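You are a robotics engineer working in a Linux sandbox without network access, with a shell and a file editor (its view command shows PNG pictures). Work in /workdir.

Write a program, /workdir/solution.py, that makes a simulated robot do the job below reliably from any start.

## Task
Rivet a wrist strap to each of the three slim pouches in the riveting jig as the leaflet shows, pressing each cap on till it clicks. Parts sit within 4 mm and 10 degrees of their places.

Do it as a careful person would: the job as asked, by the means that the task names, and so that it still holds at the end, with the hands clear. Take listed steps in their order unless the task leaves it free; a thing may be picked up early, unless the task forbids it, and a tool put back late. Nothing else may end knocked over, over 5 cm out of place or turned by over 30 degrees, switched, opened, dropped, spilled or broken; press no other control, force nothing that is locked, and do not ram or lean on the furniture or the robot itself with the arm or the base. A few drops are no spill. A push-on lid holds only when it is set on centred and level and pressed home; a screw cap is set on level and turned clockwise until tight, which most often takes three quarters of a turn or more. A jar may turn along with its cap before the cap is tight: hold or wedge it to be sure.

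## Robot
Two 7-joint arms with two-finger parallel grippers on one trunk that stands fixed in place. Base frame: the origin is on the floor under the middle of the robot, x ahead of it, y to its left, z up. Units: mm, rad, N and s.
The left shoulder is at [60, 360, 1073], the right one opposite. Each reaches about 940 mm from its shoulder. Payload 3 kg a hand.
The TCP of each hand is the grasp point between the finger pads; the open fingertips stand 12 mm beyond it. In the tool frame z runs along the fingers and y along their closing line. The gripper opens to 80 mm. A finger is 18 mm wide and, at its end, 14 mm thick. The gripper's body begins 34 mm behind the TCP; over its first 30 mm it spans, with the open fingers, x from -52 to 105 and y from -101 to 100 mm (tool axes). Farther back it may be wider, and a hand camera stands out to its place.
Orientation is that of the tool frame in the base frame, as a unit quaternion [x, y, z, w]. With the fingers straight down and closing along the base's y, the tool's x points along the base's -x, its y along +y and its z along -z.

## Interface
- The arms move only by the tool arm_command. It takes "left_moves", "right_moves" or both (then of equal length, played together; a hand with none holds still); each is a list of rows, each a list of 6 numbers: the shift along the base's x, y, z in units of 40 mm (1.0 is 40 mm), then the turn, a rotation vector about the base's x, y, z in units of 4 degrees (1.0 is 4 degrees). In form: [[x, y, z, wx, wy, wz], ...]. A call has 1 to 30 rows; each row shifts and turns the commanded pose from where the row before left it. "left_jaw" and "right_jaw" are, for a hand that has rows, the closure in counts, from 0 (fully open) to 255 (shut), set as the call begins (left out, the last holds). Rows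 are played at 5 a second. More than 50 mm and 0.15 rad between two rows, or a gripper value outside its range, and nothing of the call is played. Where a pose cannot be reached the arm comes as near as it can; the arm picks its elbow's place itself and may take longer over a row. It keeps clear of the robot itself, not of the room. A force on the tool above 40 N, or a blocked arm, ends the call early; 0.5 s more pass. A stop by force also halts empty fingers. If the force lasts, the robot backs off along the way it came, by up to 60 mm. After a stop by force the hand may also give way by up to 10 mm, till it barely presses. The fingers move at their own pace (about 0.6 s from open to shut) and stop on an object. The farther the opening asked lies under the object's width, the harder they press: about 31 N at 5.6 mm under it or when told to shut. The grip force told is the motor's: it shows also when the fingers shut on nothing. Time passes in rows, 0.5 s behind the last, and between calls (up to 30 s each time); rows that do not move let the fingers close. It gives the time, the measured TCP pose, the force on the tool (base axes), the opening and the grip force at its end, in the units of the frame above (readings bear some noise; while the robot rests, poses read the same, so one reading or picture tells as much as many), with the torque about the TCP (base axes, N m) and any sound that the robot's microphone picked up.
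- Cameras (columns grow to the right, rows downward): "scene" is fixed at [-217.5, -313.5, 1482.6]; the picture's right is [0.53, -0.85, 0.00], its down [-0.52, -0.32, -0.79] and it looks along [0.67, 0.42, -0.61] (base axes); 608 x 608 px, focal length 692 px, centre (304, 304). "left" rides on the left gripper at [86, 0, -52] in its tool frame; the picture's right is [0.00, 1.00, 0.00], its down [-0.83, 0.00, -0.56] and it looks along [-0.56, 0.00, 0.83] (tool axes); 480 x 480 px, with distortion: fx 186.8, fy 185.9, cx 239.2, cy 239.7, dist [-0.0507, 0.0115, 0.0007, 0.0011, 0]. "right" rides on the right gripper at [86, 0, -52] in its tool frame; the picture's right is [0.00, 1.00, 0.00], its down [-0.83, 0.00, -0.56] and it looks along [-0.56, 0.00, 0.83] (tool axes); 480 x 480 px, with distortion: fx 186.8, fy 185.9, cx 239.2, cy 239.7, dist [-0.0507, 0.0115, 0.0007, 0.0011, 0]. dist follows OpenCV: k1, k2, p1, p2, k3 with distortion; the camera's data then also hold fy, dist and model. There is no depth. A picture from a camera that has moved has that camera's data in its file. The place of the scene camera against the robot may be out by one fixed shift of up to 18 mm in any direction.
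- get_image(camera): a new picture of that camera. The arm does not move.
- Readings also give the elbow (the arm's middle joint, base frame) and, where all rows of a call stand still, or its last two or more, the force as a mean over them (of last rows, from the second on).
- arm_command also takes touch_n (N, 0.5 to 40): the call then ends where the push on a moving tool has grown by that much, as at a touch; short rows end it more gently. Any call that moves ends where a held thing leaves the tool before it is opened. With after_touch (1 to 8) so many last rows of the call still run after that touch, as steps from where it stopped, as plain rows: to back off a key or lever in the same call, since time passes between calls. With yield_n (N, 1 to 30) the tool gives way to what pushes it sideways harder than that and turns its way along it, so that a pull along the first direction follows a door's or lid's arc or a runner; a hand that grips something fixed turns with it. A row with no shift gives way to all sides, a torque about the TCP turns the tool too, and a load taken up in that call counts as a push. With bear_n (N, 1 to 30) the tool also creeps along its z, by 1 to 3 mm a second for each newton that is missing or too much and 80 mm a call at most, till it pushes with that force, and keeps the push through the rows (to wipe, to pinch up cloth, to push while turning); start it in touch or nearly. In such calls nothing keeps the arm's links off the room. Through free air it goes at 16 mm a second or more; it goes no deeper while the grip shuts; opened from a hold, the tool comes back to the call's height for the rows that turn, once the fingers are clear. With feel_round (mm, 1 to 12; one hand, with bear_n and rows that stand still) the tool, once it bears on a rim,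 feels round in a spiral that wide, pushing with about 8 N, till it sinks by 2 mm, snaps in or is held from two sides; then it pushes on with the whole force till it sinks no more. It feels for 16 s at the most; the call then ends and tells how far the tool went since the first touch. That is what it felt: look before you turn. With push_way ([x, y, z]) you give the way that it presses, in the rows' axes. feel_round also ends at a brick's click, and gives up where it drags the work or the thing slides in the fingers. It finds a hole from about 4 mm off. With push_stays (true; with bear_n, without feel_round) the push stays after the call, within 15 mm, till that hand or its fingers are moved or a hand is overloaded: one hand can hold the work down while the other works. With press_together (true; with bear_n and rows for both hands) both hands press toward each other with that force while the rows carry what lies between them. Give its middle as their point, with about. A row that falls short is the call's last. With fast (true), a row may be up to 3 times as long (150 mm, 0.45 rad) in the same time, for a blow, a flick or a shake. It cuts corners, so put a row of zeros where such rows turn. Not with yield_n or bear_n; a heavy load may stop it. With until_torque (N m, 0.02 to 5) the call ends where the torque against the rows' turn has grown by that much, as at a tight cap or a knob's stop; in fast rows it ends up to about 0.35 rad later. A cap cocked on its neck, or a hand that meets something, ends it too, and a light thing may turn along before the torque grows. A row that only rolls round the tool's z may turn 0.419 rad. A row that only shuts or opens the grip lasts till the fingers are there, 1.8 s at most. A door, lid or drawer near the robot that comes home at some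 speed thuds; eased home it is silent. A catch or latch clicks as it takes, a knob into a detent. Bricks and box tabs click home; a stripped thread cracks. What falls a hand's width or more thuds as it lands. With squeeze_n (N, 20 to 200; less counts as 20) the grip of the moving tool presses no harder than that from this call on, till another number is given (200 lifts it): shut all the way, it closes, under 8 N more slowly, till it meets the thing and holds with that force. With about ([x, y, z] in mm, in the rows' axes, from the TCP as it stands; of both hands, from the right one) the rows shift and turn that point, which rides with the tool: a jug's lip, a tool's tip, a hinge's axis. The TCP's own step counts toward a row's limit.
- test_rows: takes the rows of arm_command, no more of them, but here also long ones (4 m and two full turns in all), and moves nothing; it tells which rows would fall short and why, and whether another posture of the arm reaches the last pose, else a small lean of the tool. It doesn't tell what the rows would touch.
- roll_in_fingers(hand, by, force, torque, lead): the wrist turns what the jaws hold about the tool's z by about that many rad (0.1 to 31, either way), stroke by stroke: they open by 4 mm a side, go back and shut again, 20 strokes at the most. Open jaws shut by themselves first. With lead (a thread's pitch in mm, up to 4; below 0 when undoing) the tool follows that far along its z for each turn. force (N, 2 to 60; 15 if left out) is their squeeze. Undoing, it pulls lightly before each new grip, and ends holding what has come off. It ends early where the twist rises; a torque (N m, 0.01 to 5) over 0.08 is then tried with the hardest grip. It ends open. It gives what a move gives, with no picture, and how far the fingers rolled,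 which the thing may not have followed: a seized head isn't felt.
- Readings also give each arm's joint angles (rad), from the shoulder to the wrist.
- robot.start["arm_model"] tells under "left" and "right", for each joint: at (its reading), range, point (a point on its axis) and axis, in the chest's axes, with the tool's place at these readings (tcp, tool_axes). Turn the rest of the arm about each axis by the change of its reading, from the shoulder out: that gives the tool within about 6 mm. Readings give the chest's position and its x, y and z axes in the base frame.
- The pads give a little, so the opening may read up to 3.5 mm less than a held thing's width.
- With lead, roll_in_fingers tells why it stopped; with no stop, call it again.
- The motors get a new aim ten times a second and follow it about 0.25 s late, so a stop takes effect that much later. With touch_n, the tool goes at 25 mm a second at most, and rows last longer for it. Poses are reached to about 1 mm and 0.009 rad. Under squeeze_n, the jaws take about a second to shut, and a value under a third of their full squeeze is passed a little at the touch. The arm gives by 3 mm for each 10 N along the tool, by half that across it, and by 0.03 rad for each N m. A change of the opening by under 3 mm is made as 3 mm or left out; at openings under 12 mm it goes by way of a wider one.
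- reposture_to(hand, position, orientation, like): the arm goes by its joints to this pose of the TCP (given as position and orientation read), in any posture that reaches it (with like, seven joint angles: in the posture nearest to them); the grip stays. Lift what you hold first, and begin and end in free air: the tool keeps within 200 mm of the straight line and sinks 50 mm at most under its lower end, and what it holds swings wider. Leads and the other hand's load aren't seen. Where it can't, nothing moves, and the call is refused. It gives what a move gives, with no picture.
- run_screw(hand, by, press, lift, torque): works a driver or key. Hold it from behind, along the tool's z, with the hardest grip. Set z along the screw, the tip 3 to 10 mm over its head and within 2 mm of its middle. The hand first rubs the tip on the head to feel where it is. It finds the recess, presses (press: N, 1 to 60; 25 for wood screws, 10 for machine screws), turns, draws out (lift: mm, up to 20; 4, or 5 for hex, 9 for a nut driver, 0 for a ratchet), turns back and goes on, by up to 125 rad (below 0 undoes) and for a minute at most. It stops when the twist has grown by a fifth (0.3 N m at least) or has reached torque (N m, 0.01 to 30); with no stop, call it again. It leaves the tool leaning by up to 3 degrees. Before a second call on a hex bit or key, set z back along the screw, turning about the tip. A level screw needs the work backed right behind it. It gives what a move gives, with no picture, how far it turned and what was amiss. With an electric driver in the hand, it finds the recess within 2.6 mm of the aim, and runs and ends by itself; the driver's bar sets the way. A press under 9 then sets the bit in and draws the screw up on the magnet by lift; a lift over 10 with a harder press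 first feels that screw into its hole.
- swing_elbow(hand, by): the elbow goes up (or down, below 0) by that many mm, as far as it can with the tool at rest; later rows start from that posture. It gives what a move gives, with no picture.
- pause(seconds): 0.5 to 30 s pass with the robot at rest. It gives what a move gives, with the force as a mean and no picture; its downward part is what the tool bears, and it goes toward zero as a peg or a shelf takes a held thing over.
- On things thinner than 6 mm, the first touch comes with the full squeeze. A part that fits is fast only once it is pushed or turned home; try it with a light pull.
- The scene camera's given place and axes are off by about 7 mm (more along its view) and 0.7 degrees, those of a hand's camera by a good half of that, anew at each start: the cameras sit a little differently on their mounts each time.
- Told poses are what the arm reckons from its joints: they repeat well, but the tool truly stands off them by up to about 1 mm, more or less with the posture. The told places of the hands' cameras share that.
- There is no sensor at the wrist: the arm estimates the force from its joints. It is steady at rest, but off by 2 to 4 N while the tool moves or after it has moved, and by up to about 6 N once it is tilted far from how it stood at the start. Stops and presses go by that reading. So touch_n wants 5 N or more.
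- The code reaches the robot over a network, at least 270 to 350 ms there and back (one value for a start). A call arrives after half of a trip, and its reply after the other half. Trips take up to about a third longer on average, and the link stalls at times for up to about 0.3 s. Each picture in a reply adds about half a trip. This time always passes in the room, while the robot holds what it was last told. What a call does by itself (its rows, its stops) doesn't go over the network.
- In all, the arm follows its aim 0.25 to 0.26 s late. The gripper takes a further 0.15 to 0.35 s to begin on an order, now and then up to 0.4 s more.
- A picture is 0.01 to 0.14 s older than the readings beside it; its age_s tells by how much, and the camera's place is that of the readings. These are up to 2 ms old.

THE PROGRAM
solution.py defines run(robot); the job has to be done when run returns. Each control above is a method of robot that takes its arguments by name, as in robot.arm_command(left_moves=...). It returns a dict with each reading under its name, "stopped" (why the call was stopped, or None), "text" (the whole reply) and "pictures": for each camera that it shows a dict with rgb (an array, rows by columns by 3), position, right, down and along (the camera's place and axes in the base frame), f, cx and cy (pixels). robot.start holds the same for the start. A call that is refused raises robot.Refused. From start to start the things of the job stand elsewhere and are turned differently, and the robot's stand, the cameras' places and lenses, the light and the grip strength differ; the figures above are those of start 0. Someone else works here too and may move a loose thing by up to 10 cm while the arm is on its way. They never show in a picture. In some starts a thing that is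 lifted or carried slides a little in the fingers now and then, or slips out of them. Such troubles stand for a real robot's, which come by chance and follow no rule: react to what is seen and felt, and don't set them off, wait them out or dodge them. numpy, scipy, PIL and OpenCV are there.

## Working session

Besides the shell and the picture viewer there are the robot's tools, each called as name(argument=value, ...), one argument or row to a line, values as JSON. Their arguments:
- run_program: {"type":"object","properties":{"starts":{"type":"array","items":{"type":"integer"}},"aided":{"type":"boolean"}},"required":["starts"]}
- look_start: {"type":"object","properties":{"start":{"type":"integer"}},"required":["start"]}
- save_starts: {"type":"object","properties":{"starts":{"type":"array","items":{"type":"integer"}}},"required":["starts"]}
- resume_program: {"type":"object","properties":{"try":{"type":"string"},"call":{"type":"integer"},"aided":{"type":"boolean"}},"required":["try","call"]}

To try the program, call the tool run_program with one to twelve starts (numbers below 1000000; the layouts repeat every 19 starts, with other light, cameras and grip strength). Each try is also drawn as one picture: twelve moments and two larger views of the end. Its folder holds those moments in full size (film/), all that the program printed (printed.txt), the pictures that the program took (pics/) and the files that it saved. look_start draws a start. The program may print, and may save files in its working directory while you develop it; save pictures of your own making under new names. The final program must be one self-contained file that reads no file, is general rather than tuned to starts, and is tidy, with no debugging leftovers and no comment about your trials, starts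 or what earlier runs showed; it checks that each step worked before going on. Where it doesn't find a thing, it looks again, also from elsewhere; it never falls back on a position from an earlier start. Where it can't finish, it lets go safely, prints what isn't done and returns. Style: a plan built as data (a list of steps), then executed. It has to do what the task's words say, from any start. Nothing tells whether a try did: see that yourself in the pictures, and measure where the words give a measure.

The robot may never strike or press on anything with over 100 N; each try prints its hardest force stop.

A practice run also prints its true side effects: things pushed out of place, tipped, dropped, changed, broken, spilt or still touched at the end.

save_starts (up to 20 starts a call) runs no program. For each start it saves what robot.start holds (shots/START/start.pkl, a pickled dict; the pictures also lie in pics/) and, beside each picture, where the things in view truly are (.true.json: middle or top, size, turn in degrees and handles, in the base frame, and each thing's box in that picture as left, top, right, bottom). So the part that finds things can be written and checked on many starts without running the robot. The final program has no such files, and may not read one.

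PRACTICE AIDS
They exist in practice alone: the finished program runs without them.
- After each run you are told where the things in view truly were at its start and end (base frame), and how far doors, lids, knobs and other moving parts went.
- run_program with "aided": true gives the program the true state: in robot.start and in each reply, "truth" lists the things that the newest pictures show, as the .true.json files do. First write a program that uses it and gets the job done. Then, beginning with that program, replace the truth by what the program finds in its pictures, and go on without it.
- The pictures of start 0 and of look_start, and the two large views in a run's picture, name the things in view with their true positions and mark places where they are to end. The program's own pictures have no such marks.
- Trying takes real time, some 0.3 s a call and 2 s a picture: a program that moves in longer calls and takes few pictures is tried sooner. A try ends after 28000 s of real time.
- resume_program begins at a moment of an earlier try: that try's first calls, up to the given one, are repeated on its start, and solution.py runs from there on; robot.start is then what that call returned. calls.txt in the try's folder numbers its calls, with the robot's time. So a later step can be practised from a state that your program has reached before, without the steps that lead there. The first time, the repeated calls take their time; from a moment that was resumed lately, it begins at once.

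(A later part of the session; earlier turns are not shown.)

```bash
cd /workdir; cat src/c_shapes.py src/d_hand.py src/e_room.py
```

```text
# ---------------------------------------------------------------- the things
# Each has its own frame, with z up from its underside. The pouch and the tab
# have their origin at the hole; x points away from the robot when they lie in
# the jig.

TABLE_ABOUT = 740.0
LOW_THINGS_TOP = 34.0
TABLE_TOP = ((-230.0, 235.0), (-490.0, 680.0))
BOARD = (95.0, 85.0, 9.0)
BOARD_ROWS, TAB_X, TAB_Z, CAP_X, CAP_Z = (50.0, 0.0, -50.0), -33.5, 21.0, 62.3, 19.0
PLATE = (105.0, 150.0, 10.0)
ANVIL_X, ANVIL_YS, ANVIL_TOP, CUP_FLOOR = -45.8, (-95.0, 0.0, 95.0), 19.6, 16.8
POST_HEAD, POST_LENGTH = 3.0, 15.0
FLAP_LOW, FLAP_TOP = 9.5, 12.5
POUCH_LOW, POUCH_HIGH = (-12.6, -16.8, 0.0), (138.2, 38.7, 22.0)
POUCH_MIDDLE = (62.8, 10.95)
TAB_THICK, TAB_STUD = 3.5, -44.2
CAP_RESTING = 28.0
CAP_PROFILE = ((6.4, 0.0), (6.4, 4.8), (5.7, 6.0), (4.2, 6.8), (2.2, 7.2), (0.5, 7.3))
HEAD_PROFILE = ((4.8, 0.0), (5.6, 0.8), (6.0, 1.8), (6.0, POST_HEAD))


def skirted(outline, eye, drop):
    """The outline of a slab: where a side faces the eye, its lower edge bounds the slab."""
    outline = outline.copy()
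    outline[facing(outline, eye) > 0, 2] -= drop
    return outline


def jig_shape(eye):
    x, y, z = PLATE
    edges = polyline([(x, y), (-x, y), (-x, -y), (x, -y)], z, ANY, 6)
    parts = [edges[facing(edges, eye) < 0.3]]
    for y in ANVIL_YS:
        parts += [circle((ANVIL_X, y, ANVIL_TOP - 0.5), 10.1, BRIGHTER, 16),
                  circle((ANVIL_X, y, ANVIL_TOP), 6.35, DARKER, 24),
                  line((-82.85, y - 10, 23.3), (-82.85, y + 10, 23.3), ANY, 2.5)]
    return np.vstack(parts)


def anvil_shape(eye):
    return np.vstack([circle((0, 0, -0.5), 10.1, BRIGHTER, 16), circle((0, 0, 0), 6.35, DARKER, 32)])


def stem_shape(eye, low=POST_HEAD + 1):
    toward = unit(np.array([eye[0], eye[1], 0.0]))
    side = 2.0 * np.array([-toward[1], toward[0], 0.0])
    top, bottom = np.array([0, 0, POST_LENGTH - 1.0]), np.array([0, 0, low])
    tip = circle((0, 0, POST_LENGTH - 0.5), 1.75, ANY, 16)
    if math.hypot(eye[0], eye[1]) < 0.3 * abs(eye[2]):
        return tip
    tip = tip[tip[:, :3] @ toward * eye[2] < 0]
    return np.vstack([line(side + bottom, side + top, ANY, 1.0), line(top - side, bottom - side, ANY, 1.0), tip])


def crosses(points, eye, radius, low, high):
    """Whether the lines from points to the eye pass through a cylinder about the z axis."""
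    path = points[:, None] + span(0.5, 20, 0.5)[:, None] * unit(eye - points)[:, None]
    return ((np.hypot(path[..., 0], path[..., 1]) < radius) & (path[..., 2] > low) & (path[..., 2] < high)).any(1)


def silhouette(profile, eye):
    """The outline of a convex turned part with this profile of radii and heights."""
    angle = np.radians(span(0, 352.5, 7.5))
    body = np.vstack([np.c_[radius * np.cos(angle), radius * np.sin(angle), np.full(len(angle), z)] for radius, z in profile])
    ahead = unit(-eye)
    right = unit(np.cross(ahead, (0.001, 0.002, 1)))
    rays = body - eye
    flat = np.c_[rays @ right, rays @ np.cross(right, ahead)] / (rays @ ahead)[:, None]
    rim = body[cv2.convexHull(flat.astype(np.float32), returnPoints=False).ravel()]
    steps = np.roll(rim, -1, 0) - rim
    return np.c_[rim + steps / 2, unit(steps), np.full(len(rim), ANY)]


def head_shape(eye):
    """A post's head: its upper edge from above, else its silhouette and the flat under it."""
    rise = unit(eye)[2]
    head = circle((0, 0, POST_HEAD), 6.0, ANY, 36) if rise > 0.45 else silhouette(HEAD_PROFILE, eye)
    if rise < -0.3:
        head = np.vstack([head, circle((0, 0, 0), HEAD_PROFILE[0][0], ANY, 24)])
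    return head[~crosses(head[:, :3], eye, 2.7, POST_HEAD, POST_LENGTH + 0.5)]


def post_shape(eye):
    stem = stem_shape(eye)
    return np.vstack([head_shape(eye), stem[~crosses(stem[:, :3], eye, 6.3, 0, POST_HEAD)]])


def board_shape(eye):
    x, y, z = BOARD
    edges = polyline([(-x, -y), (x, -y), (x, y), (-x, y), (-x, -y)], z, ANY, 5)
    return skirted(edges, eye, z)


def cap_shape(eye):
    """The dome against what lies behind it."""
    outline = silhouette(CAP_PROFILE, eye)
    return outline[outline[:, 2] > 3.0]


def gripped_cap_shape(eye):
    """Over the dark tab the whole cap stands out."""
    outline = silhouette(CAP_PROFILE, eye)
    outline[:, 6] = BRIGHTER
    return outline


def flap_shape(eye):
    (x, right, _), (_, left, _) = POUCH_LOW, POUCH_HIGH
    edges = polyline([(11, left), (x, left), (x, right), (11, right)], FLAP_TOP, DARKER, 2.5)
    stitches = [polyline([(-10.5, y + 1), (-10.5, y - 1)], FLAP_TOP, BRIGHTER, 2) for y in span(-10.6, 34.4, 5)]
    stitches += [polyline([(-9.4, y - 1), (-9.4, y + 1)], FLAP_TOP, BRIGHTER, 2) for y in span(-10.6, 34.4, 5)]
    edges = skirted(edges, eye, FLAP_TOP - FLAP_LOW)
    edges[:, 6] = ANY
    return np.vstack([edges, circle((0, 0, FLAP_TOP), 2.9, ANY, 28), *stitches])


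def gripped_flap_shape(eye, opening):
    """Between the fingers the pouch is squashed to their opening."""
    outline = flap_shape(eye)
    outline[:, 1] *= min(1.0, (opening + 1.2) / (POUCH_HIGH[1] - POUCH_LOW[1]))
    return outline


def pouch_shape(eye):
    (_, right, _), (end, left, _) = POUCH_LOW, POUCH_HIGH
    sides = np.vstack([polyline([(15, right), (end - 3, right)], 11.0, DARKER, 4),
                       polyline([(end - 3, left), (15, left)], 11.0, DARKER, 4)])
    return np.vstack([flap_shape(eye), sides[np.abs(facing(sides, eye)) < 0.45]])


def tab_shape(eye):
    half = [(10.9, 0), (10.9, 5.8), (4.2, 11.2), (0, 11.5), (-5.8, 11.4), (-14.5, 5.5), (-17.5, 5.5)]
    edges = np.vstack([polyline(half, TAB_THICK, DARKER, 1.2), polyline([(-21.05, 5), (-21.05, 0)], TAB_THICK, DARKER, 1.2),
                       polyline([(-29.2, 0), (-29.2, 3.8)], 4.7, DARKER, 1.2),
                       polyline([(-33, 4), (-39, 4)], 4.7, DARKER, 1.5),
                       polyline([(-49, 4), (-56, 4)], 4.7, DARKER, 1.5)])
    outline = [skirted(mirrored(edges), eye, TAB_THICK), circle((TAB_STUD, 0, 5.3), 3.7, BRIGHTER, 16)]
    if unit(eye)[2] > 0.9:
        outline.append(circle((0, 0, TAB_THICK), 2.45, DARKER, 20))
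    return np.vstack(outline)


# ---------------------------------------------------------------- the hands

class Trouble(Exception):
    """A step did not go as planned and has to be tried anew."""


OPEN = 80.0
STILL = np.zeros(6)
EASY_POSTURE = [-0.64, -0.6, 0.0, 2.8, 0.0, 0.9, -0.64]


class Hand:
    """One arm with its gripper and camera. Poses are (x, y, z, yaw, tilt). `offset` makes the two
    arms agree on places; `held` is the frame, in the tool's, of the `part` in the fingers."""

    def __init__(self, robot, name):
        self.robot, self.name = robot, name
        self.side = 1 if name == 'left' else -1
        self.shoulder = np.array([60.0, 360.0 * self.side, 1073.0])
        self.mount = NOMINAL_MOUNT
        self.offset, self.bias = np.zeros(3), np.zeros(3)
        self.part, self.grip, self.held = None, None, None
        self.reply, self.clicks = robot.start, 0
        self.angles = np.zeros(2)
        self.adopt_orientation()
        self.setback = self.told_setback(robot.start['pictures'][name])

    def told_setback(self, picture):
        """By how much the told camera is off its drawn place along its view, beyond the arm's own error."""
        along = apply(inverse(self.tool @ NOMINAL_MOUNT), picture['position'])[2]
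        return along if abs(along) > 1.5 else 0.0

    def reading(self, what):
        return np.array(self.reply[f'{self.name}_{what}'], float)

    @property
    def tool(self):
        return frame(self.reading('position') + self.bias, Rotation.from_quat(self.reading('orientation')).as_matrix())

    @property
    def pose(self):
        return np.r_[self.tool[:3, 3], self.angles]

    @property
    def opening(self):
        return float(self.reading('gripper_width'))

    @property
    def load(self):
        return placed(self.held, SOLIDS[self.part.kind]) if self.part else []

    @property
    def dropped(self):
        return self.part is not None and self.opening < max(self.grip.width - 4, self.grip.width / 2)

    @property
    def twisted(self):
        """Whether the upper arm has rolled so far that its joints may run into their ends."""
        return abs(self.reading('joint angles')[2]) > 1.3

    def untwist(self):
        here = {what: self.reading(what).tolist() for what in ('position', 'orientation')}
        self.reply = self.robot.reposture_to(hand=self.name, like=EASY_POSTURE, **here)
        self.adopt_orientation()

    def adopt_orientation(self):
        """Take the measured orientation for the commanded one, as the robot does after a stop."""
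        self.aim = self.tool[:3, :3]
        yaw = heading(self.aim[:, 1]) - 90
        upright = turn(0, 0, -yaw) @ self.aim
        self.angles = np.array([self.angles[0] + wrap(yaw - self.angles[0]), -math.degrees(math.asin(upright[0, 2]))])

    def send(self, rows, opening=None, **options):
        options[f'{self.name}_moves'] = [[float(v) for v in row] for row in rows]
        if opening is not None:
            options[f'{self.name}_jaw'] = int(round(np.clip(255 * (1 - opening / OPEN), 0, 255)))
        self.reply = self.robot.arm_command(**options)
        self.clicks += 'snap' in str(self.reply.get('heard'))
        return self.reply['stopped']

    def move(self, *poses, step=45.0, opening=None, **options):
        """Go through the poses in straight lines. Gives the reason if the robot stopped early."""
        here, axes, plan = self.pose, self.aim, []
        for pose in poses:
            change = np.array(pose, float) - here
            count = max(1, math.ceil(np.linalg.norm(change[:3]) / step), math.ceil(np.linalg.norm(change[3:]) / 7.5))
            for k in range(1, count + 1):
                between = here + change * k / count
                turned = tool_frame(between)[:3, :3]
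                spin = Rotation.from_matrix(turned @ axes.T).as_rotvec(degrees=True)
                plan.append((np.r_[change[:3] / count / 40, spin / 4], between[3:], turned))
                axes = turned
            here = here + change
        for first in range(0, len(plan), 30):
            chunk = plan[first:first + 30]
            stopped = self.send([row for row, _, _ in chunk], opening, **options)
            self.angles, self.aim = chunk[-1][1:]
            if Rotation.from_matrix(self.aim.T @ self.tool[:3, :3]).magnitude() > 0.03:
                self.adopt_orientation()
            if self.part and stopped and 'left the tool' in stopped:
                self.send([STILL] * 3)
            if self.dropped:
                raise Trouble(f'the {self.part.kind} slipped out of the fingers')
            if stopped:
                return stopped
        return None

    def go(self, *poses, **options):
        """A move through free air."""
        stopped = self.move(*poses, **options)
        if not stopped and np.linalg.norm(self.pose[:3] - poses[-1][:3]) > 3:
            stopped = self.send([STILL] * 3)
        if stopped or np.linalg.norm(self.pose[:3] - poses[-1][:3]) > 4:
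            raise Trouble(f'the {self.name} arm did not arrive ({stopped or "out of reach"})')

    def set_jaws(self, opening, rows=3):
        self.send([STILL] * rows, opening)

    def take(self, part, grip, centre):
        """Note that the fingers hold a part; in shutting they have drawn its centre between them."""
        self.part, self.held, part.state = part, inverse(self.tool) @ part.frame, 'held'
        self.grip = grip._replace(width=self.opening)
        self.held[1, 3] -= apply(self.held, centre)[1]

    def give_up(self):
        """Note that the part is no longer held, and give it."""
        part, self.part = self.part, None
        part.frame, part.state = self.tool @ self.held, 'loose'
        return part

    def let_go(self):
        """As a last resort, lower what is still held till it rests, and leave it there."""
        if self.part:
            self.give_up()
            above = self.pose
            self.move(np.r_[above[:2], TABLE_ABOUT, above[3:]], step=4, touch_n=6)
            self.set_jaws(self.grip.opening)
            self.move(raised(above, 20), step=8, touch_n=10)

    def look(self):
        picture = self.robot.get_image(camera=self.name)['pictures'][self.name]
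        view = View(picture, self.mount, self.opening)
        view.tool[:3, 3] += self.offset - self.setback * np.array(picture['along'])
        self.bias = view.tool[:3, 3] - self.reading('position')
        return view


def raised(pose, by):
    return np.array(pose, float) + (0, 0, by, 0, 0)


def pose_at(place, point, yaw, tilt=0.0):
    """The pose that brings a point of the tool's frame to a place."""
    return np.r_[place - apply(tool_frame((0, 0, 0, yaw, tilt)), point), yaw, tilt]


def camera_pose(place, yaw, tilt=0.0):
    return pose_at(place, NOMINAL_MOUNT[:3, 3], yaw, tilt)


def calibrate(hand, fingers, views, jig):
    """Fit the camera's mount and the jig's place together. The fingers tie the camera to the
    tool; the jig, seen from several sides, gives the camera's true direction."""
    first = locate_fingers(fingers[0]).x
    sights = [Sight(view, jig_shape, lambda x, view=view: inverse(view.tool @ NOMINAL_MOUNT @ nudge(x)) @ jig @ level(*x[6:]))
              for view in views]
    sights += [Sight(view, lambda eye, view=view: finger_outline(view.opening),
                     lambda x: inverse(NOMINAL_MOUNT @ nudge(x)), False) for view in fingers]
    result = fit(sights, (*first, 0, 0, 0, 0), (3, 3, 3, 1, 1, 1, 8, 8, 4, 3), (6, 4, 3, 2, 1.5, 1.5))
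    hand.mount = NOMINAL_MOUNT @ nudge(result.x)
    return Found(jig @ level(*result.x[6:]), min(result.support))


# ---------------------------------------------------------------- keeping clear
# A solid is a list of boxes; a box is the frame at its middle and its half sizes.

def box(low, high, base=np.eye(4)):
    low, high = np.array(low, float), np.array(high, float)
    return base @ frame((low + high) / 2), np.abs(high - low) / 2


def placed(base, solid):
    return [(base @ middle, half) for middle, half in solid]


def bottom(solid):
    return min(middle[2, 3] - np.abs(middle[2, :3]) @ half for middle, half in solid)


def round_box(radius, low, high):
    """An upright cylinder, as the four boxes that make up an octagon."""
    return [box((-radius, -0.415 * radius, low), (radius, 0.415 * radius, high), level(0, 0, 0, yaw)) for yaw in (0, 45, 90, 135)]


LEAFLET = frame((112, 0, 0), turn(0, 21.3, 0))
LEAFLET_HALF = 210.0
TALL_THINGS = [
    box((-1, -LEAFLET_HALF, 0), (4, LEAFLET_HALF, 320), LEAFLET),
    box((0, -120, 0), (130, 120, 320), LEAFLET),
    box((233, -2000, -500), (900, 2000, 2000)),
    box((187, -2000, -500), (900, -485, 2000)),
]
TABLE = [box((TABLE_TOP[0][0], TABLE_TOP[1][0], -50), (TABLE_TOP[0][1], TABLE_TOP[1][1], 0))]
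JIG_SOLID = [box((-PLATE[0], -PLATE[1], 0), PLATE), box((112, -LEAFLET_HALF, 0), (233, LEAFLET_HALF, 4))] + [
    part for y in ANVIL_YS for part in (
        box((ANVIL_X - 10, y - 10, 0), (ANVIL_X + 10, y + 10, ANVIL_TOP)), box((-101, y - 12, 0), (-82, y + 12, 28)),
        box((75, y - 25, 0), (81, y - 19, 28)), box((75, y + 42, 0), (81, y + 48, 28)))]
BOARD_SOLID = [box((-BOARD[0], -BOARD[1], 0), BOARD)] + [
    part for y in BOARD_ROWS for part in (
        box((CAP_X - 4, y - 4, 0), (CAP_X + 4, y + 4, CAP_Z + 3)), box((-96, y - 8, 0), (TAB_X - 3, y + 8, TAB_Z)),
        box((-6, y - 9, 0), (12, y + 9, BOARD[2] + 2)))]
SOLIDS = {
    'post': [box((-6, -6, 0), (6, 6, POST_HEAD)), box((-2, -2, 0), (2, 2, POST_LENGTH))],
    'pouch': [box((11, *POUCH_LOW[1:]), POUCH_HIGH), box((*POUCH_LOW[:2], FLAP_LOW), (11, POUCH_HIGH[1], FLAP_TOP))],
    'tab': [box((-14, -11, 0), (11, 11, TAB_THICK)), box((-55, -9, 0), (-14, 9, 5)), box((-100, -10, -14), (-55, 10, 5)),
            box((-125, -18, -21), (-100, 18, -10)), box((-164, -18, -21), (-125, 18, -20))],
    'cap': [box((-6.6, -6.6, 0), (6.6, 6.6, 7))],
}
FLAT_BOXES = {'post': 0, 'pouch': 2, 'tab': 1, 'cap': 0}
HAND_SOLID = [
    box((-20, -103, -107), (20, 103, -34)), box((-32, -32, -112), (32, 32, -88)),
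    box((-52, -17, -81), (-20, 17, -44)),
    box((77, -13, -83), (112, 13, -48)), box((20, -6, -101), (80, 6, -70)),
    box((-31, -93, -153), (31, -30, -110)), box((-7, 30, -128), (7, 104, -106)),
] + round_box(45, -300, -110)
SIDESTEPS = ((0, 0), (15, 0), (35, 0), (0, 25), (0, 50), (5, 75), (0, 100))
FINGER_STEPS = ((9, 0, 14.3, -6, FINGERTIP), (10.5, 7, 21, -18, -6), (10.5, 10, 30, -36, -18))
WRIST_BACK, WRIST_OFFSET, WRIST_HALF = 207.0, 88.0, (58.0, 135.0, 58.0)


def hand_solid(opening):
    return HAND_SOLID + [box((-x, side * (opening / 2 + inner), top), (x, side * (opening / 2 + outer), tip))
                         for x, inner, outer, top, tip in FINGER_STEPS for side in (1, -1)]


def wrist_frame(hand, tool):
    """Where the forearm ends; y runs along the axis of the joint there."""
    flange = apply(tool, (0, 0, -WRIST_BACK))
    axis = unit(np.cross(tool[:3, 2], (hand.shoulder - flange) * (1, 1, 0)))
    inward = np.cross(axis, tool[:3, 2])
    return frame(flange + WRIST_OFFSET * inward, np.c_[inward, axis, tool[:3, 2]])


def reach_margin(hand, pose):
    """How much the elbow and the wrist have to spare in this pose; below zero it is out of reach."""
    arm = wrist_frame(hand, tool_frame(pose))[:3, 3] - hand.shoulder
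    length, twist = np.linalg.norm(arm), (pose[3] - heading(arm)) * hand.side
    return min(length - 215, 695 - length, 3 * (twist + 200), 3 * (110 - twist))


def separation(frames, halves, solid):
    """For each of a stack of solids a lower bound on its distance from another solid."""
    others, sizes = np.array([middle for middle, _ in solid]), np.array([half for _, half in solid])
    axes = frames[:, :, None, :3, :3].swapaxes(-1, -2)
    cosines = axes @ others[:, :3, :3]
    offset = (axes @ (others[:, :3, 3] - frames[:, :, None, :3, 3])[..., None])[..., 0]
    a, b, spread = halves[:, None, :, None], sizes[:, None, :], np.abs(cosines)
    faces = np.maximum(np.abs(offset) - a[..., 0] - (spread * b).sum(-1),
                       np.abs((offset[..., None] * cosines).sum(-2)) - sizes - (spread * a).sum(-2))
    one, two = [1, 2, 0], [2, 0, 1]
    edges = (np.abs(offset[..., two, None] * cosines[..., one, :] - offset[..., one, None] * cosines[..., two, :])
             - a[..., one, :] * spread[..., two, :] - a[..., two, :] * spread[..., one, :]
             - b[..., one] * spread[..., two] - b[..., two] * spread[..., one]) / np.sqrt(np.maximum(1 - spread ** 2, 1e-4))
    return np.maximum(faces.max(-1), np.where(spread < 0.999, edges, -np.inf).max((-1, -2))).min((1, 2))


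def near(solid, point, distance):
    """The boxes of a solid that come within a horizontal distance of a point."""
    return [(middle, half) for middle, half in solid if apart(middle[:3, 3], point) - np.linalg.norm(half) < distance]


def distinct(way):
    return way[:1] + [b for a, b in zip(way, way[1:]) if np.linalg.norm(b - a) > 0.01]


class Part:
    """A loose thing as last seen. `state` is 'loose', 'held' or 'fitted'; `spent` lists the grips that
    failed. A part that cannot be taken is `doubted`: it may be something else."""

    def __init__(self, kind, place):
        self.kind, self.frame, self.state = kind, place, 'loose'
        self.spent, self.doubted = [], False

    @property
    def position(self):
        return self.frame[:3, 3]

    @property
    def solid(self):
        return placed(self.frame, SOLIDS[self.kind])


class Room:
    """What stands in the hands' way."""

    def __init__(self, jig):
        self.jig, self.board, self.parts = jig, None, []

    @property
    def table(self):
        return self.jig[2, 3]

    def solids(self, but=None):
        """What lies on the table, each with the number of its first boxes that a part can rest on."""
        solids = [(placed(self.jig, JIG_SOLID), 1)] + ([(placed(self.board, BOARD_SOLID), 1)] if self.board is not None else [])
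        return solids + [(part.solid, FLAT_BOXES[part.kind]) for part in self.parts if part is not but and part.state != 'held']

    def things(self, but=None):
        return [piece for solid, _ in self.solids(but) for piece in solid]

    def fixtures(self):
        """The small things that rise from the floor."""
        return [piece for solid, flat in self.solids() for piece in solid[flat:]]

    def floor(self, points, but=None):
        """Height of the table or of the flat thing on it under each point."""
        height = np.full(np.shape(points)[:-1], self.table)
        for middle, half in (piece for solid, flat in self.solids(but) for piece in solid[:flat]):
            over = (np.abs(apply(inverse(middle), points)[..., :2]) < half[:2]).all(-1)
            height = np.where(over, np.maximum(height, middle[2, 3] + half[2]), height)
        return height

    def gaps(self, hand, poses, opening, load=(), but=None, only_tall=False):
        """For each pose the distance from the tall things, and from the table and what lies on it."""
        solid = hand_solid(opening) + list(load)
        tools = np.array([tool_frame(pose) for pose in poses])
        frames = tools[:, None] @ np.array([middle for middle, _ in solid])
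        frames = np.concatenate([frames, [[wrist_frame(hand, tool)] for tool in tools]], 1)
        halves = np.array([half for _, half in solid] + [WRIST_HALF])
        tall = separation(frames, halves, placed(self.jig, TALL_THINGS))
        if only_tall:
            return tall
        bottoms = frames[..., 2, 3] - (np.abs(frames[..., 2, :3]) * halves).sum(-1) - self.table
        low = bottoms.min(1) - LOW_THINGS_TOP
        close = low < 10
        if close.any():
            deep = bottoms.min(0) < LOW_THINGS_TOP + 10
            places = frames[close][:, deep, :3, 3].reshape(-1, 3)
            centre = places.mean(0)
            radius = max(apart(centre, place) for place in places) + np.linalg.norm(halves[deep], axis=1).max() + 10
            low[close] = separation(frames[close][:, deep], halves[deep], placed(self.jig, TABLE) + near(self.things(but), centre, radius))
        return tall, np.minimum(low, 10)

    def passes(self, hand, way, opening, load, but, needs):
        """Whether the hand keeps the needed gaps all along a way."""
        for a, b in zip(way, way[1:]):
            count = 2 + int(max(np.linalg.norm((b - a)[:3]) / 10, np.abs(b - a)[3:].max() / 4))
            poses = np.linspace(a, b, count)
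            tall, low = self.gaps(hand, poses, opening, load, but)
            if tall.min() < needs[0] or low.min() < needs[1] or min(reach_margin(hand, pose) for pose in poses) < needs[2]:
                return False
        return True

    def needs(self, hand, poses, opening, load, but):
        """The gaps to keep near these poses: the usual ones, or less where they leave no more."""
        tall, low = self.gaps(hand, poses, opening, load, but)
        return min(20, tall.min() - 1.5), min(3.5, low.min() - 0.5), min(-10, *(reach_margin(hand, pose) - 5 for pose in poses))

    def way_out(self, hand, pose, opening, load=(), but=None):
        """Poses that lead from a pose up to the height for crossing, from where the hand can draw back."""
        tall, low, reach = self.needs(hand, [pose], opening, load, but)
        outward = math.copysign(1, pose[1] - self.jig[1, 3])
        rise = self.table + LOW_THINGS_TOP + 6 - bottom(placed(tool_frame(pose), hand_solid(opening) + list(load)))
        rise = rise if rise > 2 else 0.0
        for squeeze, (back, aside), first in itertools.product((0, 3.5), SIDESTEPS, (rise, min(rise, 13))):
            beside = pose + (-back, aside * outward, 0, 0, 0)
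            way = [pose, raised(pose, first), raised(beside, first), raised(beside, rise)]
            drawn = np.r_[min(beside[0], self.jig[0, 3] + 20), way[-1][1:]]
            if self.passes(hand, [way[-1], drawn], opening, load, but, (tall - squeeze, low, -math.inf)) \
                    and self.passes(hand, way, opening, load, but, (tall - squeeze, low, reach)):
                return distinct(way)
        return None

    def allows(self, hand, pose, opening, load=(), but=None, tall=20, low=2.5):
        """Whether the hand can get to a pose with these gaps; the one below it may be 3 mm less."""
        if reach_margin(hand, pose) < 15:
            return False
        gaps = self.gaps(hand, [pose, raised(pose, 3)], opening, load, but)
        return gaps[0].min() >= tall and gaps[1][1] >= low and self.way_out(hand, pose, opening, load, but) is not None

    def route(self, hand, goal, opening, load=(), but=None):
        """Poses that lead from where the hand is to the goal, over the things and round the leaflet."""
        out, back = self.way_out(hand, hand.pose, opening, load, but), self.way_out(hand, goal, opening, load, but)
        if out and back:
            needs = self.needs(hand, [out[0], out[-1], back[0], back[-1]], opening, load, but)
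            if apart(out[0], goal) < 40 and self.passes(hand, [out[0], goal], opening, load, but, needs):
                return [goal]
            for lift, limit in itertools.product((0, 20), (math.inf, 60, 20, -20, -60, -110)):
                ends = [np.r_[min(pose[0], self.jig[0, 3] + limit), raised(pose, lift)[1:]] for pose in (out[-1], back[-1])]
                for bend in ([], [np.r_[self.jig[0, 3] - 20, np.mean(ends, 0)[1:]]]):
                    way = [out[-1], ends[0], *bend, ends[1], back[-1]]
                    if self.passes(hand, way, opening, load, but, needs):
                        return distinct(out + way[1:-1] + back[::-1])[1:] or [goal]
        raise Trouble(f'no clear way for the {hand.name} arm')
```

```bash
cd /workdir; cat src/f_finding.py src/g_grips.py
```

```text
# ---------------------------------------------------------------- finding things

STEEL_TINT = (-0.01, -0.055)


def tints(view):
    """Logarithms of red and blue against green, with the gripper's grey body as neutral."""
    logs = np.log(view.smooth + 4)
    tint = np.dstack([logs[..., 0] - logs[..., 1], logs[..., 2] - logs[..., 1]])
    return tint - np.median(tint[-25:].reshape(-1, 2), axis=0)


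def redness(view):
    """How much redder than the green table top each pixel is."""
    red = tints(view)[..., 0]
    return red - np.percentile(red[view.hidden == 0], 15)


def darkness(view, width):
    """Logarithm of how much darker each pixel is than what surrounds things of this many pixels."""
    green = np.log(cv2.GaussianBlur(view.rgb[..., 1], (0, 0), 1.0) + 4)
    return cv2.morphologyEx(green, cv2.MORPH_BLACKHAT, np.ones((width, width), np.uint8))


def shine(view):
    """How much each pixel looks like steel: grey without being dark, or a small glint; more so at an edge."""
    grey = soft(np.linalg.norm(tints(view) - STEEL_TINT, axis=-1), 0.12, 0.04)
    logs = np.log(view.smooth + 4)
    glint = logs[..., 1] - np.log(cv2.medianBlur(view.smooth[..., 1].astype(np.uint8), 21) + 4.0)
    edge = np.hypot(cv2.Sobel(logs, -1, 1, 0), cv2.Sobel(logs, -1, 0, 1)).max(-1)
    return np.minimum(np.maximum(grey, soft(glint, 0.1, 0.4)), soft(darkness(view, 41), 0.75, 0.45)) + np.tanh(edge / 0.32)


def soft(values, low, high):
    """From -1 at `low` to 1 at `high`."""
    return np.clip(2 * (values - low) / (high - low) - 1, -1, 1).astype(np.float32)


class Chart:
    """A level grid of cells, onto which pictures are laid as if seen from straight above."""

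    def __init__(self, base, xs, ys, z, cell):
        self.cell = cell
        xs, ys = np.arange(*xs, cell), np.arange(*ys, cell)
        self.points = apply(base, np.stack([*np.meshgrid(xs, ys, indexing='ij'), np.full((len(xs), len(ys)), z)], -1))
        self.yaw = yaw_of(base)

    def lay(self, view, image, jig=None):
        """The image's value at each cell, and how finely the picture shows the cell (0: not at all)."""
        seen = apply(inverse(view.camera), self.points)
        uv = view.pixels(seen)
        shown = view.shows(uv) & (np.hypot(seen[..., 0], seen[..., 1]) < 2 * seen[..., 2])
        if jig is not None:
            shown &= ~behind_leaflet(view.camera[:3, 3], self.points, jig)
        reach = np.linalg.norm(seen, axis=-1)
        return sample(image, uv), shown * (view.camera[2, 3] - self.points[..., 2]) * (200 / reach) ** 3 / 200

    def merge(self, views, feature, jig=None, doubt=1e-3, unseen=0):
        laid = [self.lay(view, feature(view), jig) for view in views] + [(unseen, doubt)]
        return (sum(value * weight for value, weight in laid) / sum(weight for _, weight in laid)).astype(np.float32)

    def kernel(self, patches, yaw):
        """Patches are (low corner, high corner, value); later ones cover earlier ones."""
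        half = int(max(np.hypot(*np.abs([low, high]).max(0)) for low, high, _ in patches) / self.cell) + 1
        steps = np.arange(-half, half + 1) * self.cell
        local = np.stack(np.meshgrid(steps, steps, indexing='ij'), -1) @ turn(0, 0, yaw)[:2, :2]
        kernel = np.zeros(local.shape[:2], np.float32)
        for low, high, value in patches:
            kernel[((local >= low) & (local <= high)).all(-1)] = value
        for sign in (1, -1):
            kernel[kernel * sign > 0] /= 2 * max(abs(kernel[kernel * sign > 0].sum()), 1)
        return kernel

    def match(self, values, patches, yaws):
        """For each cell the best agreement (up to 1) with a pattern centred there, and its yaw."""
        stack = np.stack([cv2.filter2D(values, -1, self.kernel(patches, yaw), borderType=cv2.BORDER_CONSTANT) for yaw in yaws])
        return stack.max(0), np.asarray(yaws)[stack.argmax(0)]

    def peaks(self, score, least, spacing, yaws=None):
        """The best places in falling order."""
        score, found = score.copy(), []
        while score.max() > least and len(found) < 12:
            cell = np.unravel_index(score.argmax(), score.shape)
            place = self.points[cell]
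            found.append(Found(level(*place, self.yaw + (0 if yaws is None else yaws[cell])), float(score[cell])))
            score[np.linalg.norm(self.points - place, axis=-1) < spacing] = -np.inf
        return found


def behind_leaflet(eye, points, jig):
    local = inverse(jig @ LEAFLET)
    eye, points = apply(local, eye), apply(local, points)
    share = eye[0] / np.minimum(eye[0] - points[..., 0], -1e-6)
    crossing = eye[1] + share * (points[..., 1] - eye[1])
    return (points[..., 0] > -5) & (np.minimum(np.abs(crossing), np.abs(points[..., 1]) - 3) < LEAFLET_HALF + 5)


def spot_jig(view):
    chart = Chart(np.eye(4), (150, 1000), (-550, 850), TABLE_ABOUT + PLATE[2], 3.0)
    x, y, _ = PLATE
    patches = [((-x - 25, -y - 15), (x - 10, y + 15), -1), ((-x, -y), (x, y), 1)]
    score, yaws = chart.match(chart.merge([view], lambda v: soft(redness(v), 0.05, 0.17)), patches, span(-15, 15, 3))
    return [Found(found.frame @ level(0, 0, -PLATE[2]), found.support) for found in chart.peaks(score, 0.55, 200, yaws)]


def spot_board(views, jig):
    chart = Chart(jig, (-300, 300), (-650, -100), BOARD[2], 2.5)
    x, y, _ = BOARD
    patches = [((-x - 12, -y - 12), (x + 12, y + 12), -1), ((-x, -y), (x, y), 1)]
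    patches += [((TAB_X - 12, row - 9), (TAB_X + 9, row + 9), -1) for row in BOARD_ROWS]
    values = chart.merge(views, lambda v: soft(redness(v), 0.12, 0.24), jig)
    score, yaws = chart.match(values, patches, span(-60, 60, 3))
    return [Found(found.frame @ level(0, 0, -BOARD[2]), found.support) for found in chart.peaks(score, 0.5, 200, yaws)]


def spot_pouches(views, room):
    """Frames at the pouches' middles; which end has the flap is left open."""
    chart = Chart(room.jig, *TABLE_TOP, 14.0, 2.5)
    x, y = (np.subtract(POUCH_HIGH, POUCH_LOW) / 2)[:2]
    patches = [((-x - 10, -y - 10), (x + 10, y + 10), -1), ((-x, -y), (x, y), 1)]
    values = chart.merge(views, lambda v: np.minimum(soft(darkness(v, 121), 0.2, 0.6), soft(redness(v), 0.03, 0.1)), room.jig)
    score, yaws = chart.match(values, patches, span(-90, 86, 4))
    return [Found(found.frame @ level(0, 0, -14), found.support) for found in chart.peaks(score, 0.5, 55, yaws)]


def spot_steel(views, room):
    """Places where something small and steely lies that is not a known thing."""
    chart = Chart(room.jig, (-215, 225), TABLE_TOP[1], 0.0, 1.5)
    chart.points[..., 2] = room.floor(chart.points) + 4
    views = [view.without(room.fixtures()) for view in views]
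    values = chart.merge(views, shine, room.jig, 0.02, -1)
    middle = chart.match(values, [((-4.6, -4.6), (4.6, 4.6), 1)], [0])[0]
    around = np.sort([chart.match(values, [((8.5, -4), (14, 4), 1)], [yaw])[0] for yaw in span(0, 330, 30)], axis=0)
    return [Found(found.frame @ level(0, 0, -4), found.support) for found in chart.peaks(middle - around[-3:].mean(0), 0.2, 14)]


# Standing, leaning and lying: the lean, the azimuths to try, the fit's spread, and how much less to trust it.
POST_POSTURES = ((0, [0], FLAT, 0),
                 (40, span(0, 340, 20), (1.5, 1.5, 1.5, 10, 10, FIXED), 0.08),
                 (109, span(0, 345, 15), (0.5, 1.5, 1.5, 10, FIXED, FIXED), 0))


def resting_post(place, lean, azimuth):
    """Frame of a post with its middle over a place on the floor and its stem leaning toward an azimuth."""
    axes = turn(0, 0, azimuth) @ turn(0, lean, 0)
    lowest = apply(frame(axes=axes), [(6, 0, 0), (6, 0, POST_HEAD), (2, 0, POST_LENGTH)])[:, 2].min()
    return frame(place - axes[:, 2] * (4, 4, 0) - (0, 0, lowest), axes)


def best_views(views, place, count):
    """The views that show a place from nearest by."""
    ring = place + 9 * circle((0, 0, 0.5), 1, ANY, 6)[:, :3]
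    clear = [view for view in views if view.shows(view.project(ring)).all() and apply(inverse(view.camera), place)[2] > 20]
    return sorted(clear, key=lambda view: np.linalg.norm(view.camera[:3, 3] - place))[:count]


def settle_post(views, guess, search=4.0):
    """How a post near this place on the floor stands, leans or lies."""
    steps = span(-search, search, 1.0)
    results = []
    for lean, azimuths, spread, doubt in POST_POSTURES:
        ranked = []
        for azimuth in azimuths:
            posed = resting_post(guess[:3, 3], lean, azimuth)
            stack = shifted(posed, grid(steps, steps, [0]))
            total = sum(scores(view, post_shape(apply(inverse(posed), view.camera[:3, 3])), inverse(view.camera) @ stack) for view in views)
            ranked.append((total.max() / len(views), stack[total.argmax()]))
        for score, posed in sorted(ranked, key=lambda entry: -entry[0])[:3]:
            found = locate(views, post_shape, posed, spread, 0, (2, 1.5, 1.5))
            if not lean or lean_of(found.frame) > 25:
                results.append((score + found.support + (0 if lean else 0.1), Found(found.frame, found.support - doubt)))
    return max(results, key=lambda entry: entry[0])[1]


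def cup_is_empty(view, anvil):
    """An empty cup is darker than the anvil's top round it; a post's head is not."""
    def brightness(*radii):
        points = np.vstack([circle((0, 0, 0), radius, ANY, 16)[:, :3] for radius in radii])
        return np.median(sample(view.smooth, view.project(apply(anvil, points))[None]))
    return brightness(3.2, 4.0, 4.8) < 0.83 * brightness(7.5, 8.8)


def settle_pouch(views, guess):
    """Which way round a pouch lies whose middle is near this frame."""
    ends = [guess @ level(0, 0, 0, yaw) @ level(-POUCH_MIDDLE[0], -POUCH_MIDDLE[1], 0) for yaw in (0, 180)]
    fits = [locate(views, pouch_shape, end, (3, 3, FIXED, FIXED, FIXED, 4), 6, (4, 3, 2, 1.5, 1.5)).frame for end in ends]
    return max((locate(views, flap_shape, end, (0.5, 0.5, FIXED, FIXED, FIXED, 0.5), 0, (1.5,)) for end in fits), key=lambda found: found.support)


def settle_tab(views, guess):
    """Which way a tab lies whose steel stud is near this place on the floor."""
    steps = span(-4, 4, 1.0)
    stack = np.concatenate([shifted(guess @ level(0, 0, 0, yaw) @ level(-TAB_STUD, 0, 0), grid(steps, steps, [0])) for yaw in span(0, 358, 2)])
    outline = tab_shape(np.array([0, 0, 100.0]))
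    total = sum(scores(view, outline, inverse(view.camera) @ stack) for view in views)
    return locate(views, tab_shape, stack[total.argmax()], (1.5, 1.5, 1 if len(views) > 1 else FIXED, FIXED, FIXED, 3))


def settle_cap(views, guess):
    return locate(views, cap_shape, guess, (1.5, 1.5, 1 if len(views) > 1 else FIXED, FIXED, FIXED, FIXED), 5)


# ---------------------------------------------------------------- grips

Grip = namedtuple('Grip', 'pose opening width grade')
Grip.__doc__ = """A way to take a part, with the jaws' opening before and their width on it. `grade`
tells how often the part has then to be set down and taken anew before it can go into the jig."""

YAWS = sorted(span(-120, 120, 10), key=abs)
TILTS = (-30.0, 48.0)
STEM_WIDTH, HEAD_WIDTH, CAP_WIDTH, TAB_WIDTH, POUCH_WIDTH = 3.4, 11.0, 11.7, 20.8, 46.5


def post_grips(place):
    """By the stem; in a corner, with one finger sweeping it in. A lying post is taken by its head
    with the hand leaning, so that it can be stood up, or else it is first moved into the open."""
    lean, azimuth = lean_of(place), heading(place[:3, 2])
    head, stem, tip = apply(place, [(0, 0, 2), (0, 0, POST_HEAD + 1), (0, 0, POST_LENGTH)])
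    if lean < 10:
        for yaw in YAWS:
            yield Grip(pose_at(stem, (5, 0, FINGERTIP), yaw), 20, STEM_WIDTH, 0)
        for along, aside, tilt, yaw in itertools.product((0, -5), (0, 15, 34), (-5, -10, -20), span(-40, 40, 5)):
            yield Grip(pose_at(stem, (along, aside, FINGERTIP + 1), yaw, tilt), min(OPEN, 20 + 2 * aside), STEM_WIDTH, 1)
            yield Grip(pose_at(stem, (along, -aside, FINGERTIP + 1), yaw, tilt), min(OPEN, 20 + 2 * aside), STEM_WIDTH, 1)
    elif lean < 70:
        for side, tilt in itertools.product((1, -1), (0, 10, 20, 30)):
            above_head = apply(place, (0, 0, POST_HEAD + 1 + abs(lean - tilt) / 10))
            yield Grip(pose_at(above_head, (side * (4 - tilt / 5), 0, FINGERTIP), azimuth + 90 - 90 * side, side * tilt), 22, STEM_WIDTH, 1)
    else:
        yield Grip(pose_at(head, (-5, 0, 8.7), azimuth, 45), 24, HEAD_WIDTH, 1)
        yield Grip(pose_at(head, (3, 0, 9.3), azimuth + 180, -28), 24, HEAD_WIDTH, 1)
        under = np.r_[tip[:2], bottom(placed(place, SOLIDS['post']))]
        for askew, half_turn in itertools.product((0, 10, -10, 20, -20, 30, -30), (0, 180)):
            yield Grip(pose_at(under, (0, 0, FINGERTIP + 1), azimuth + half_turn + askew), 18 + abs(askew) / 10, STEM_WIDTH, 2)


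def pouch_grips(place):
    """Across the body; for the jig, from the flap's end, where the camera sees the hole."""
    for tilt, along, half_turn in itertools.product((0, -20, 20, 40), (55, 75, 95, 35, 115, 25), (0, 180)):
        pose = pose_at(apply(place, (along, POUCH_MIDDLE[1], 15 + abs(tilt) / 15)), (0, 0, 0), yaw_of(place) + half_turn, tilt)
        yield Grip(pose, 68, POUCH_WIDTH, int((tilt, along, half_turn) != (0, 55, 0)))


def tab_grips(place):
    for half_turn in (0, 180):
        yield Grip(pose_at(apply(place, (-1, 0, 0)), (0, 0, FINGERTIP + 0.6), yaw_of(place) + half_turn), 32, TAB_WIDTH, half_turn // 180)


def cap_grips(place):
    for tilt, yaw in itertools.product((0, -15), YAWS):
        yield Grip(pose_at(place[:3, 3], (0, 0, FINGERTIP + 0.8 - tilt / 8), yaw, tilt), 26, CAP_WIDTH, int(tilt != 0))


Kind = namedtuple('Kind', 'spot mark settle views height backs shape spread grips centre')
Kind.__doc__ = """How a part is found: `spot` gives places where its `mark` may be, and `settle` its frame from so
many `views`, taken from this `height` and these distances. How it is measured from nearby: its `shape` and
the `spread` of the fit. How it is taken: its `grips`, which bring its `centre` midway between the fingers."""
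NEAR_FIRST, FAR_FIRST = (15, 70, 110, 150), (70, 100, 45, 150, 15)
KINDS = {
    'post': Kind(spot_steel, (0, 0, 4), settle_post, 3, 105, NEAR_FIRST, post_shape, FLAT, post_grips, (0, 0, 8)),
    'pouch': Kind(spot_pouches, (*POUCH_MIDDLE, 0), settle_pouch, 1, 150, FAR_FIRST, pouch_shape, FLAT_TURNING, pouch_grips, (*POUCH_MIDDLE, 0)),
    'tab': Kind(spot_steel, (TAB_STUD, 0, 0), settle_tab, 2, 120, NEAR_FIRST, tab_shape, FLAT_TURNING, tab_grips, (0, 0, 0)),
    'cap': Kind(spot_steel, (0, 0, 0), settle_cap, 2, 105, NEAR_FIRST, cap_shape, FLAT, cap_grips, (0, 0, 0)),
}


def footprint(part):
    """A level frame under a part's mark, at the height of its underside."""
    return level(*apply(part.frame, KINDS[part.kind].mark)[:2], bottom(part.solid[:2]), yaw_of(part.frame))


def wound(hand, pose):
    """The pose with its yaw counted the way that the wrist can turn."""
    middle = heading(pose[:2] - hand.shoulder[:2]) - 45 * hand.side
    return np.r_[pose[:3], middle + wrap(pose[3] - middle), pose[4]]


def choose_grip(room, part, hands, able, limit=math.inf, spent=()):
    """The easiest hand and grip for a part, or None. Only the `able` hands reach its place in the
    jig. Setting the part down once counts 10 toward the limit, a tight place up to 20."""
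    options = []
    for rank, hand in enumerate(hands):
        grips = [grip._replace(pose=wound(hand, grip.pose), grade=max(grip.grade, int(hand not in able)))
                 for grip in KINDS[part.kind].grips(part.frame) if 10 * grip.grade < limit]
        gaps = room.gaps(hand, [grip.pose for grip in grips], 40, only_tall=True) if grips else []
        for grip, gap in zip(grips, gaps):
            effort = (10 * grip.grade + 1.2 * max(0, 20 - gap) + 0.05 * max(0, 80 - reach_margin(hand, grip.pose)) + rank
                      + 0.01 * (abs(grip.pose[3]) + abs(grip.pose[4])) + 0.1 * (grip.opening - grips[0].opening)
                      + 8 * sum(hand is used and np.abs(grip.pose - pose).max() < 8 for used, pose in spent))
            if effort < limit and gap > 2.5:
                options.append((effort, hand, grip))
    for _, hand, grip in sorted(options, key=lambda option: option[0]):
        if room.allows(hand, grip.pose, grip.opening, (), part, tall=2.5):
            return hand, grip
    return None


def level_tilt(held):
    """The tilt that comes nearest to making a held part upright."""
    return float(np.clip(math.degrees(math.atan2(held[0, 2], -held[2, 2])), *TILTS))


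def is_free(room, part, place):
    """Whether a part could lie at this place on the table, well apart from the other things."""
    pieces = placed(place, SOLIDS[part.kind])
    points = np.vstack([apply(inverse(room.jig) @ middle, corners(-half, half))[:, :2] for middle, half in pieces])
    low, high = np.transpose(TABLE_TOP)
    frames, halves = (np.array(column) for column in zip(*pieces))
    return (points > low + 25).all() and (points < high - 25).all() and separation(frames[None], halves, room.things(but=part))[0] > 25


def choose_rest(room, hand, hands, able):
    """A pose that sets the held part down where it can be taken in a better grip, and its frame there."""
    part, held, grip, load = hand.part, hand.held, hand.grip, hand.load[:2]
    tilt = level_tilt(held) if grip.grade < 2 else grip.pose[4]
    height = room.table - bottom(placed(tool_frame((0, 0, 0, 0, tilt)), hand_solid(grip.opening) + load))
    twist = yaw_of(tool_frame((0, 0, 0, 0, tilt)) @ held)
    yaws = sorted(span(-180, 165, 15), key=lambda yaw: yaw ** 2 + wrap(yaw + twist) ** 2)
    spots = sorted(apply(room.jig, grid(span(-170, 50, 20), span(-430, 610, 20), [0])), key=lambda spot: apart(spot, hand.pose))
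    for choosy, spot, yaw in itertools.product((True, False), spots, yaws):
        pose = wound(hand, np.r_[spot[:2], height, yaw, tilt])
        rest = tool_frame(pose) @ held
        if grip.grade < 2:
            rest = level(*rest[:2, 3], room.table, yaw_of(rest))
        if reach_margin(hand, pose) > 40 and is_free(room, part, rest) and room.allows(hand, raised(pose, 8), grip.opening, load, part, low=8):
            before, part.frame = part.frame, rest
            better = choose_grip(room, part, hands, able, 10 * max(grip.grade - 1, 0) + 4)
            part.frame = before
            if better or not choosy:
                return pose, rest
    raise Trouble(f'no free spot for the {part.kind}')
```

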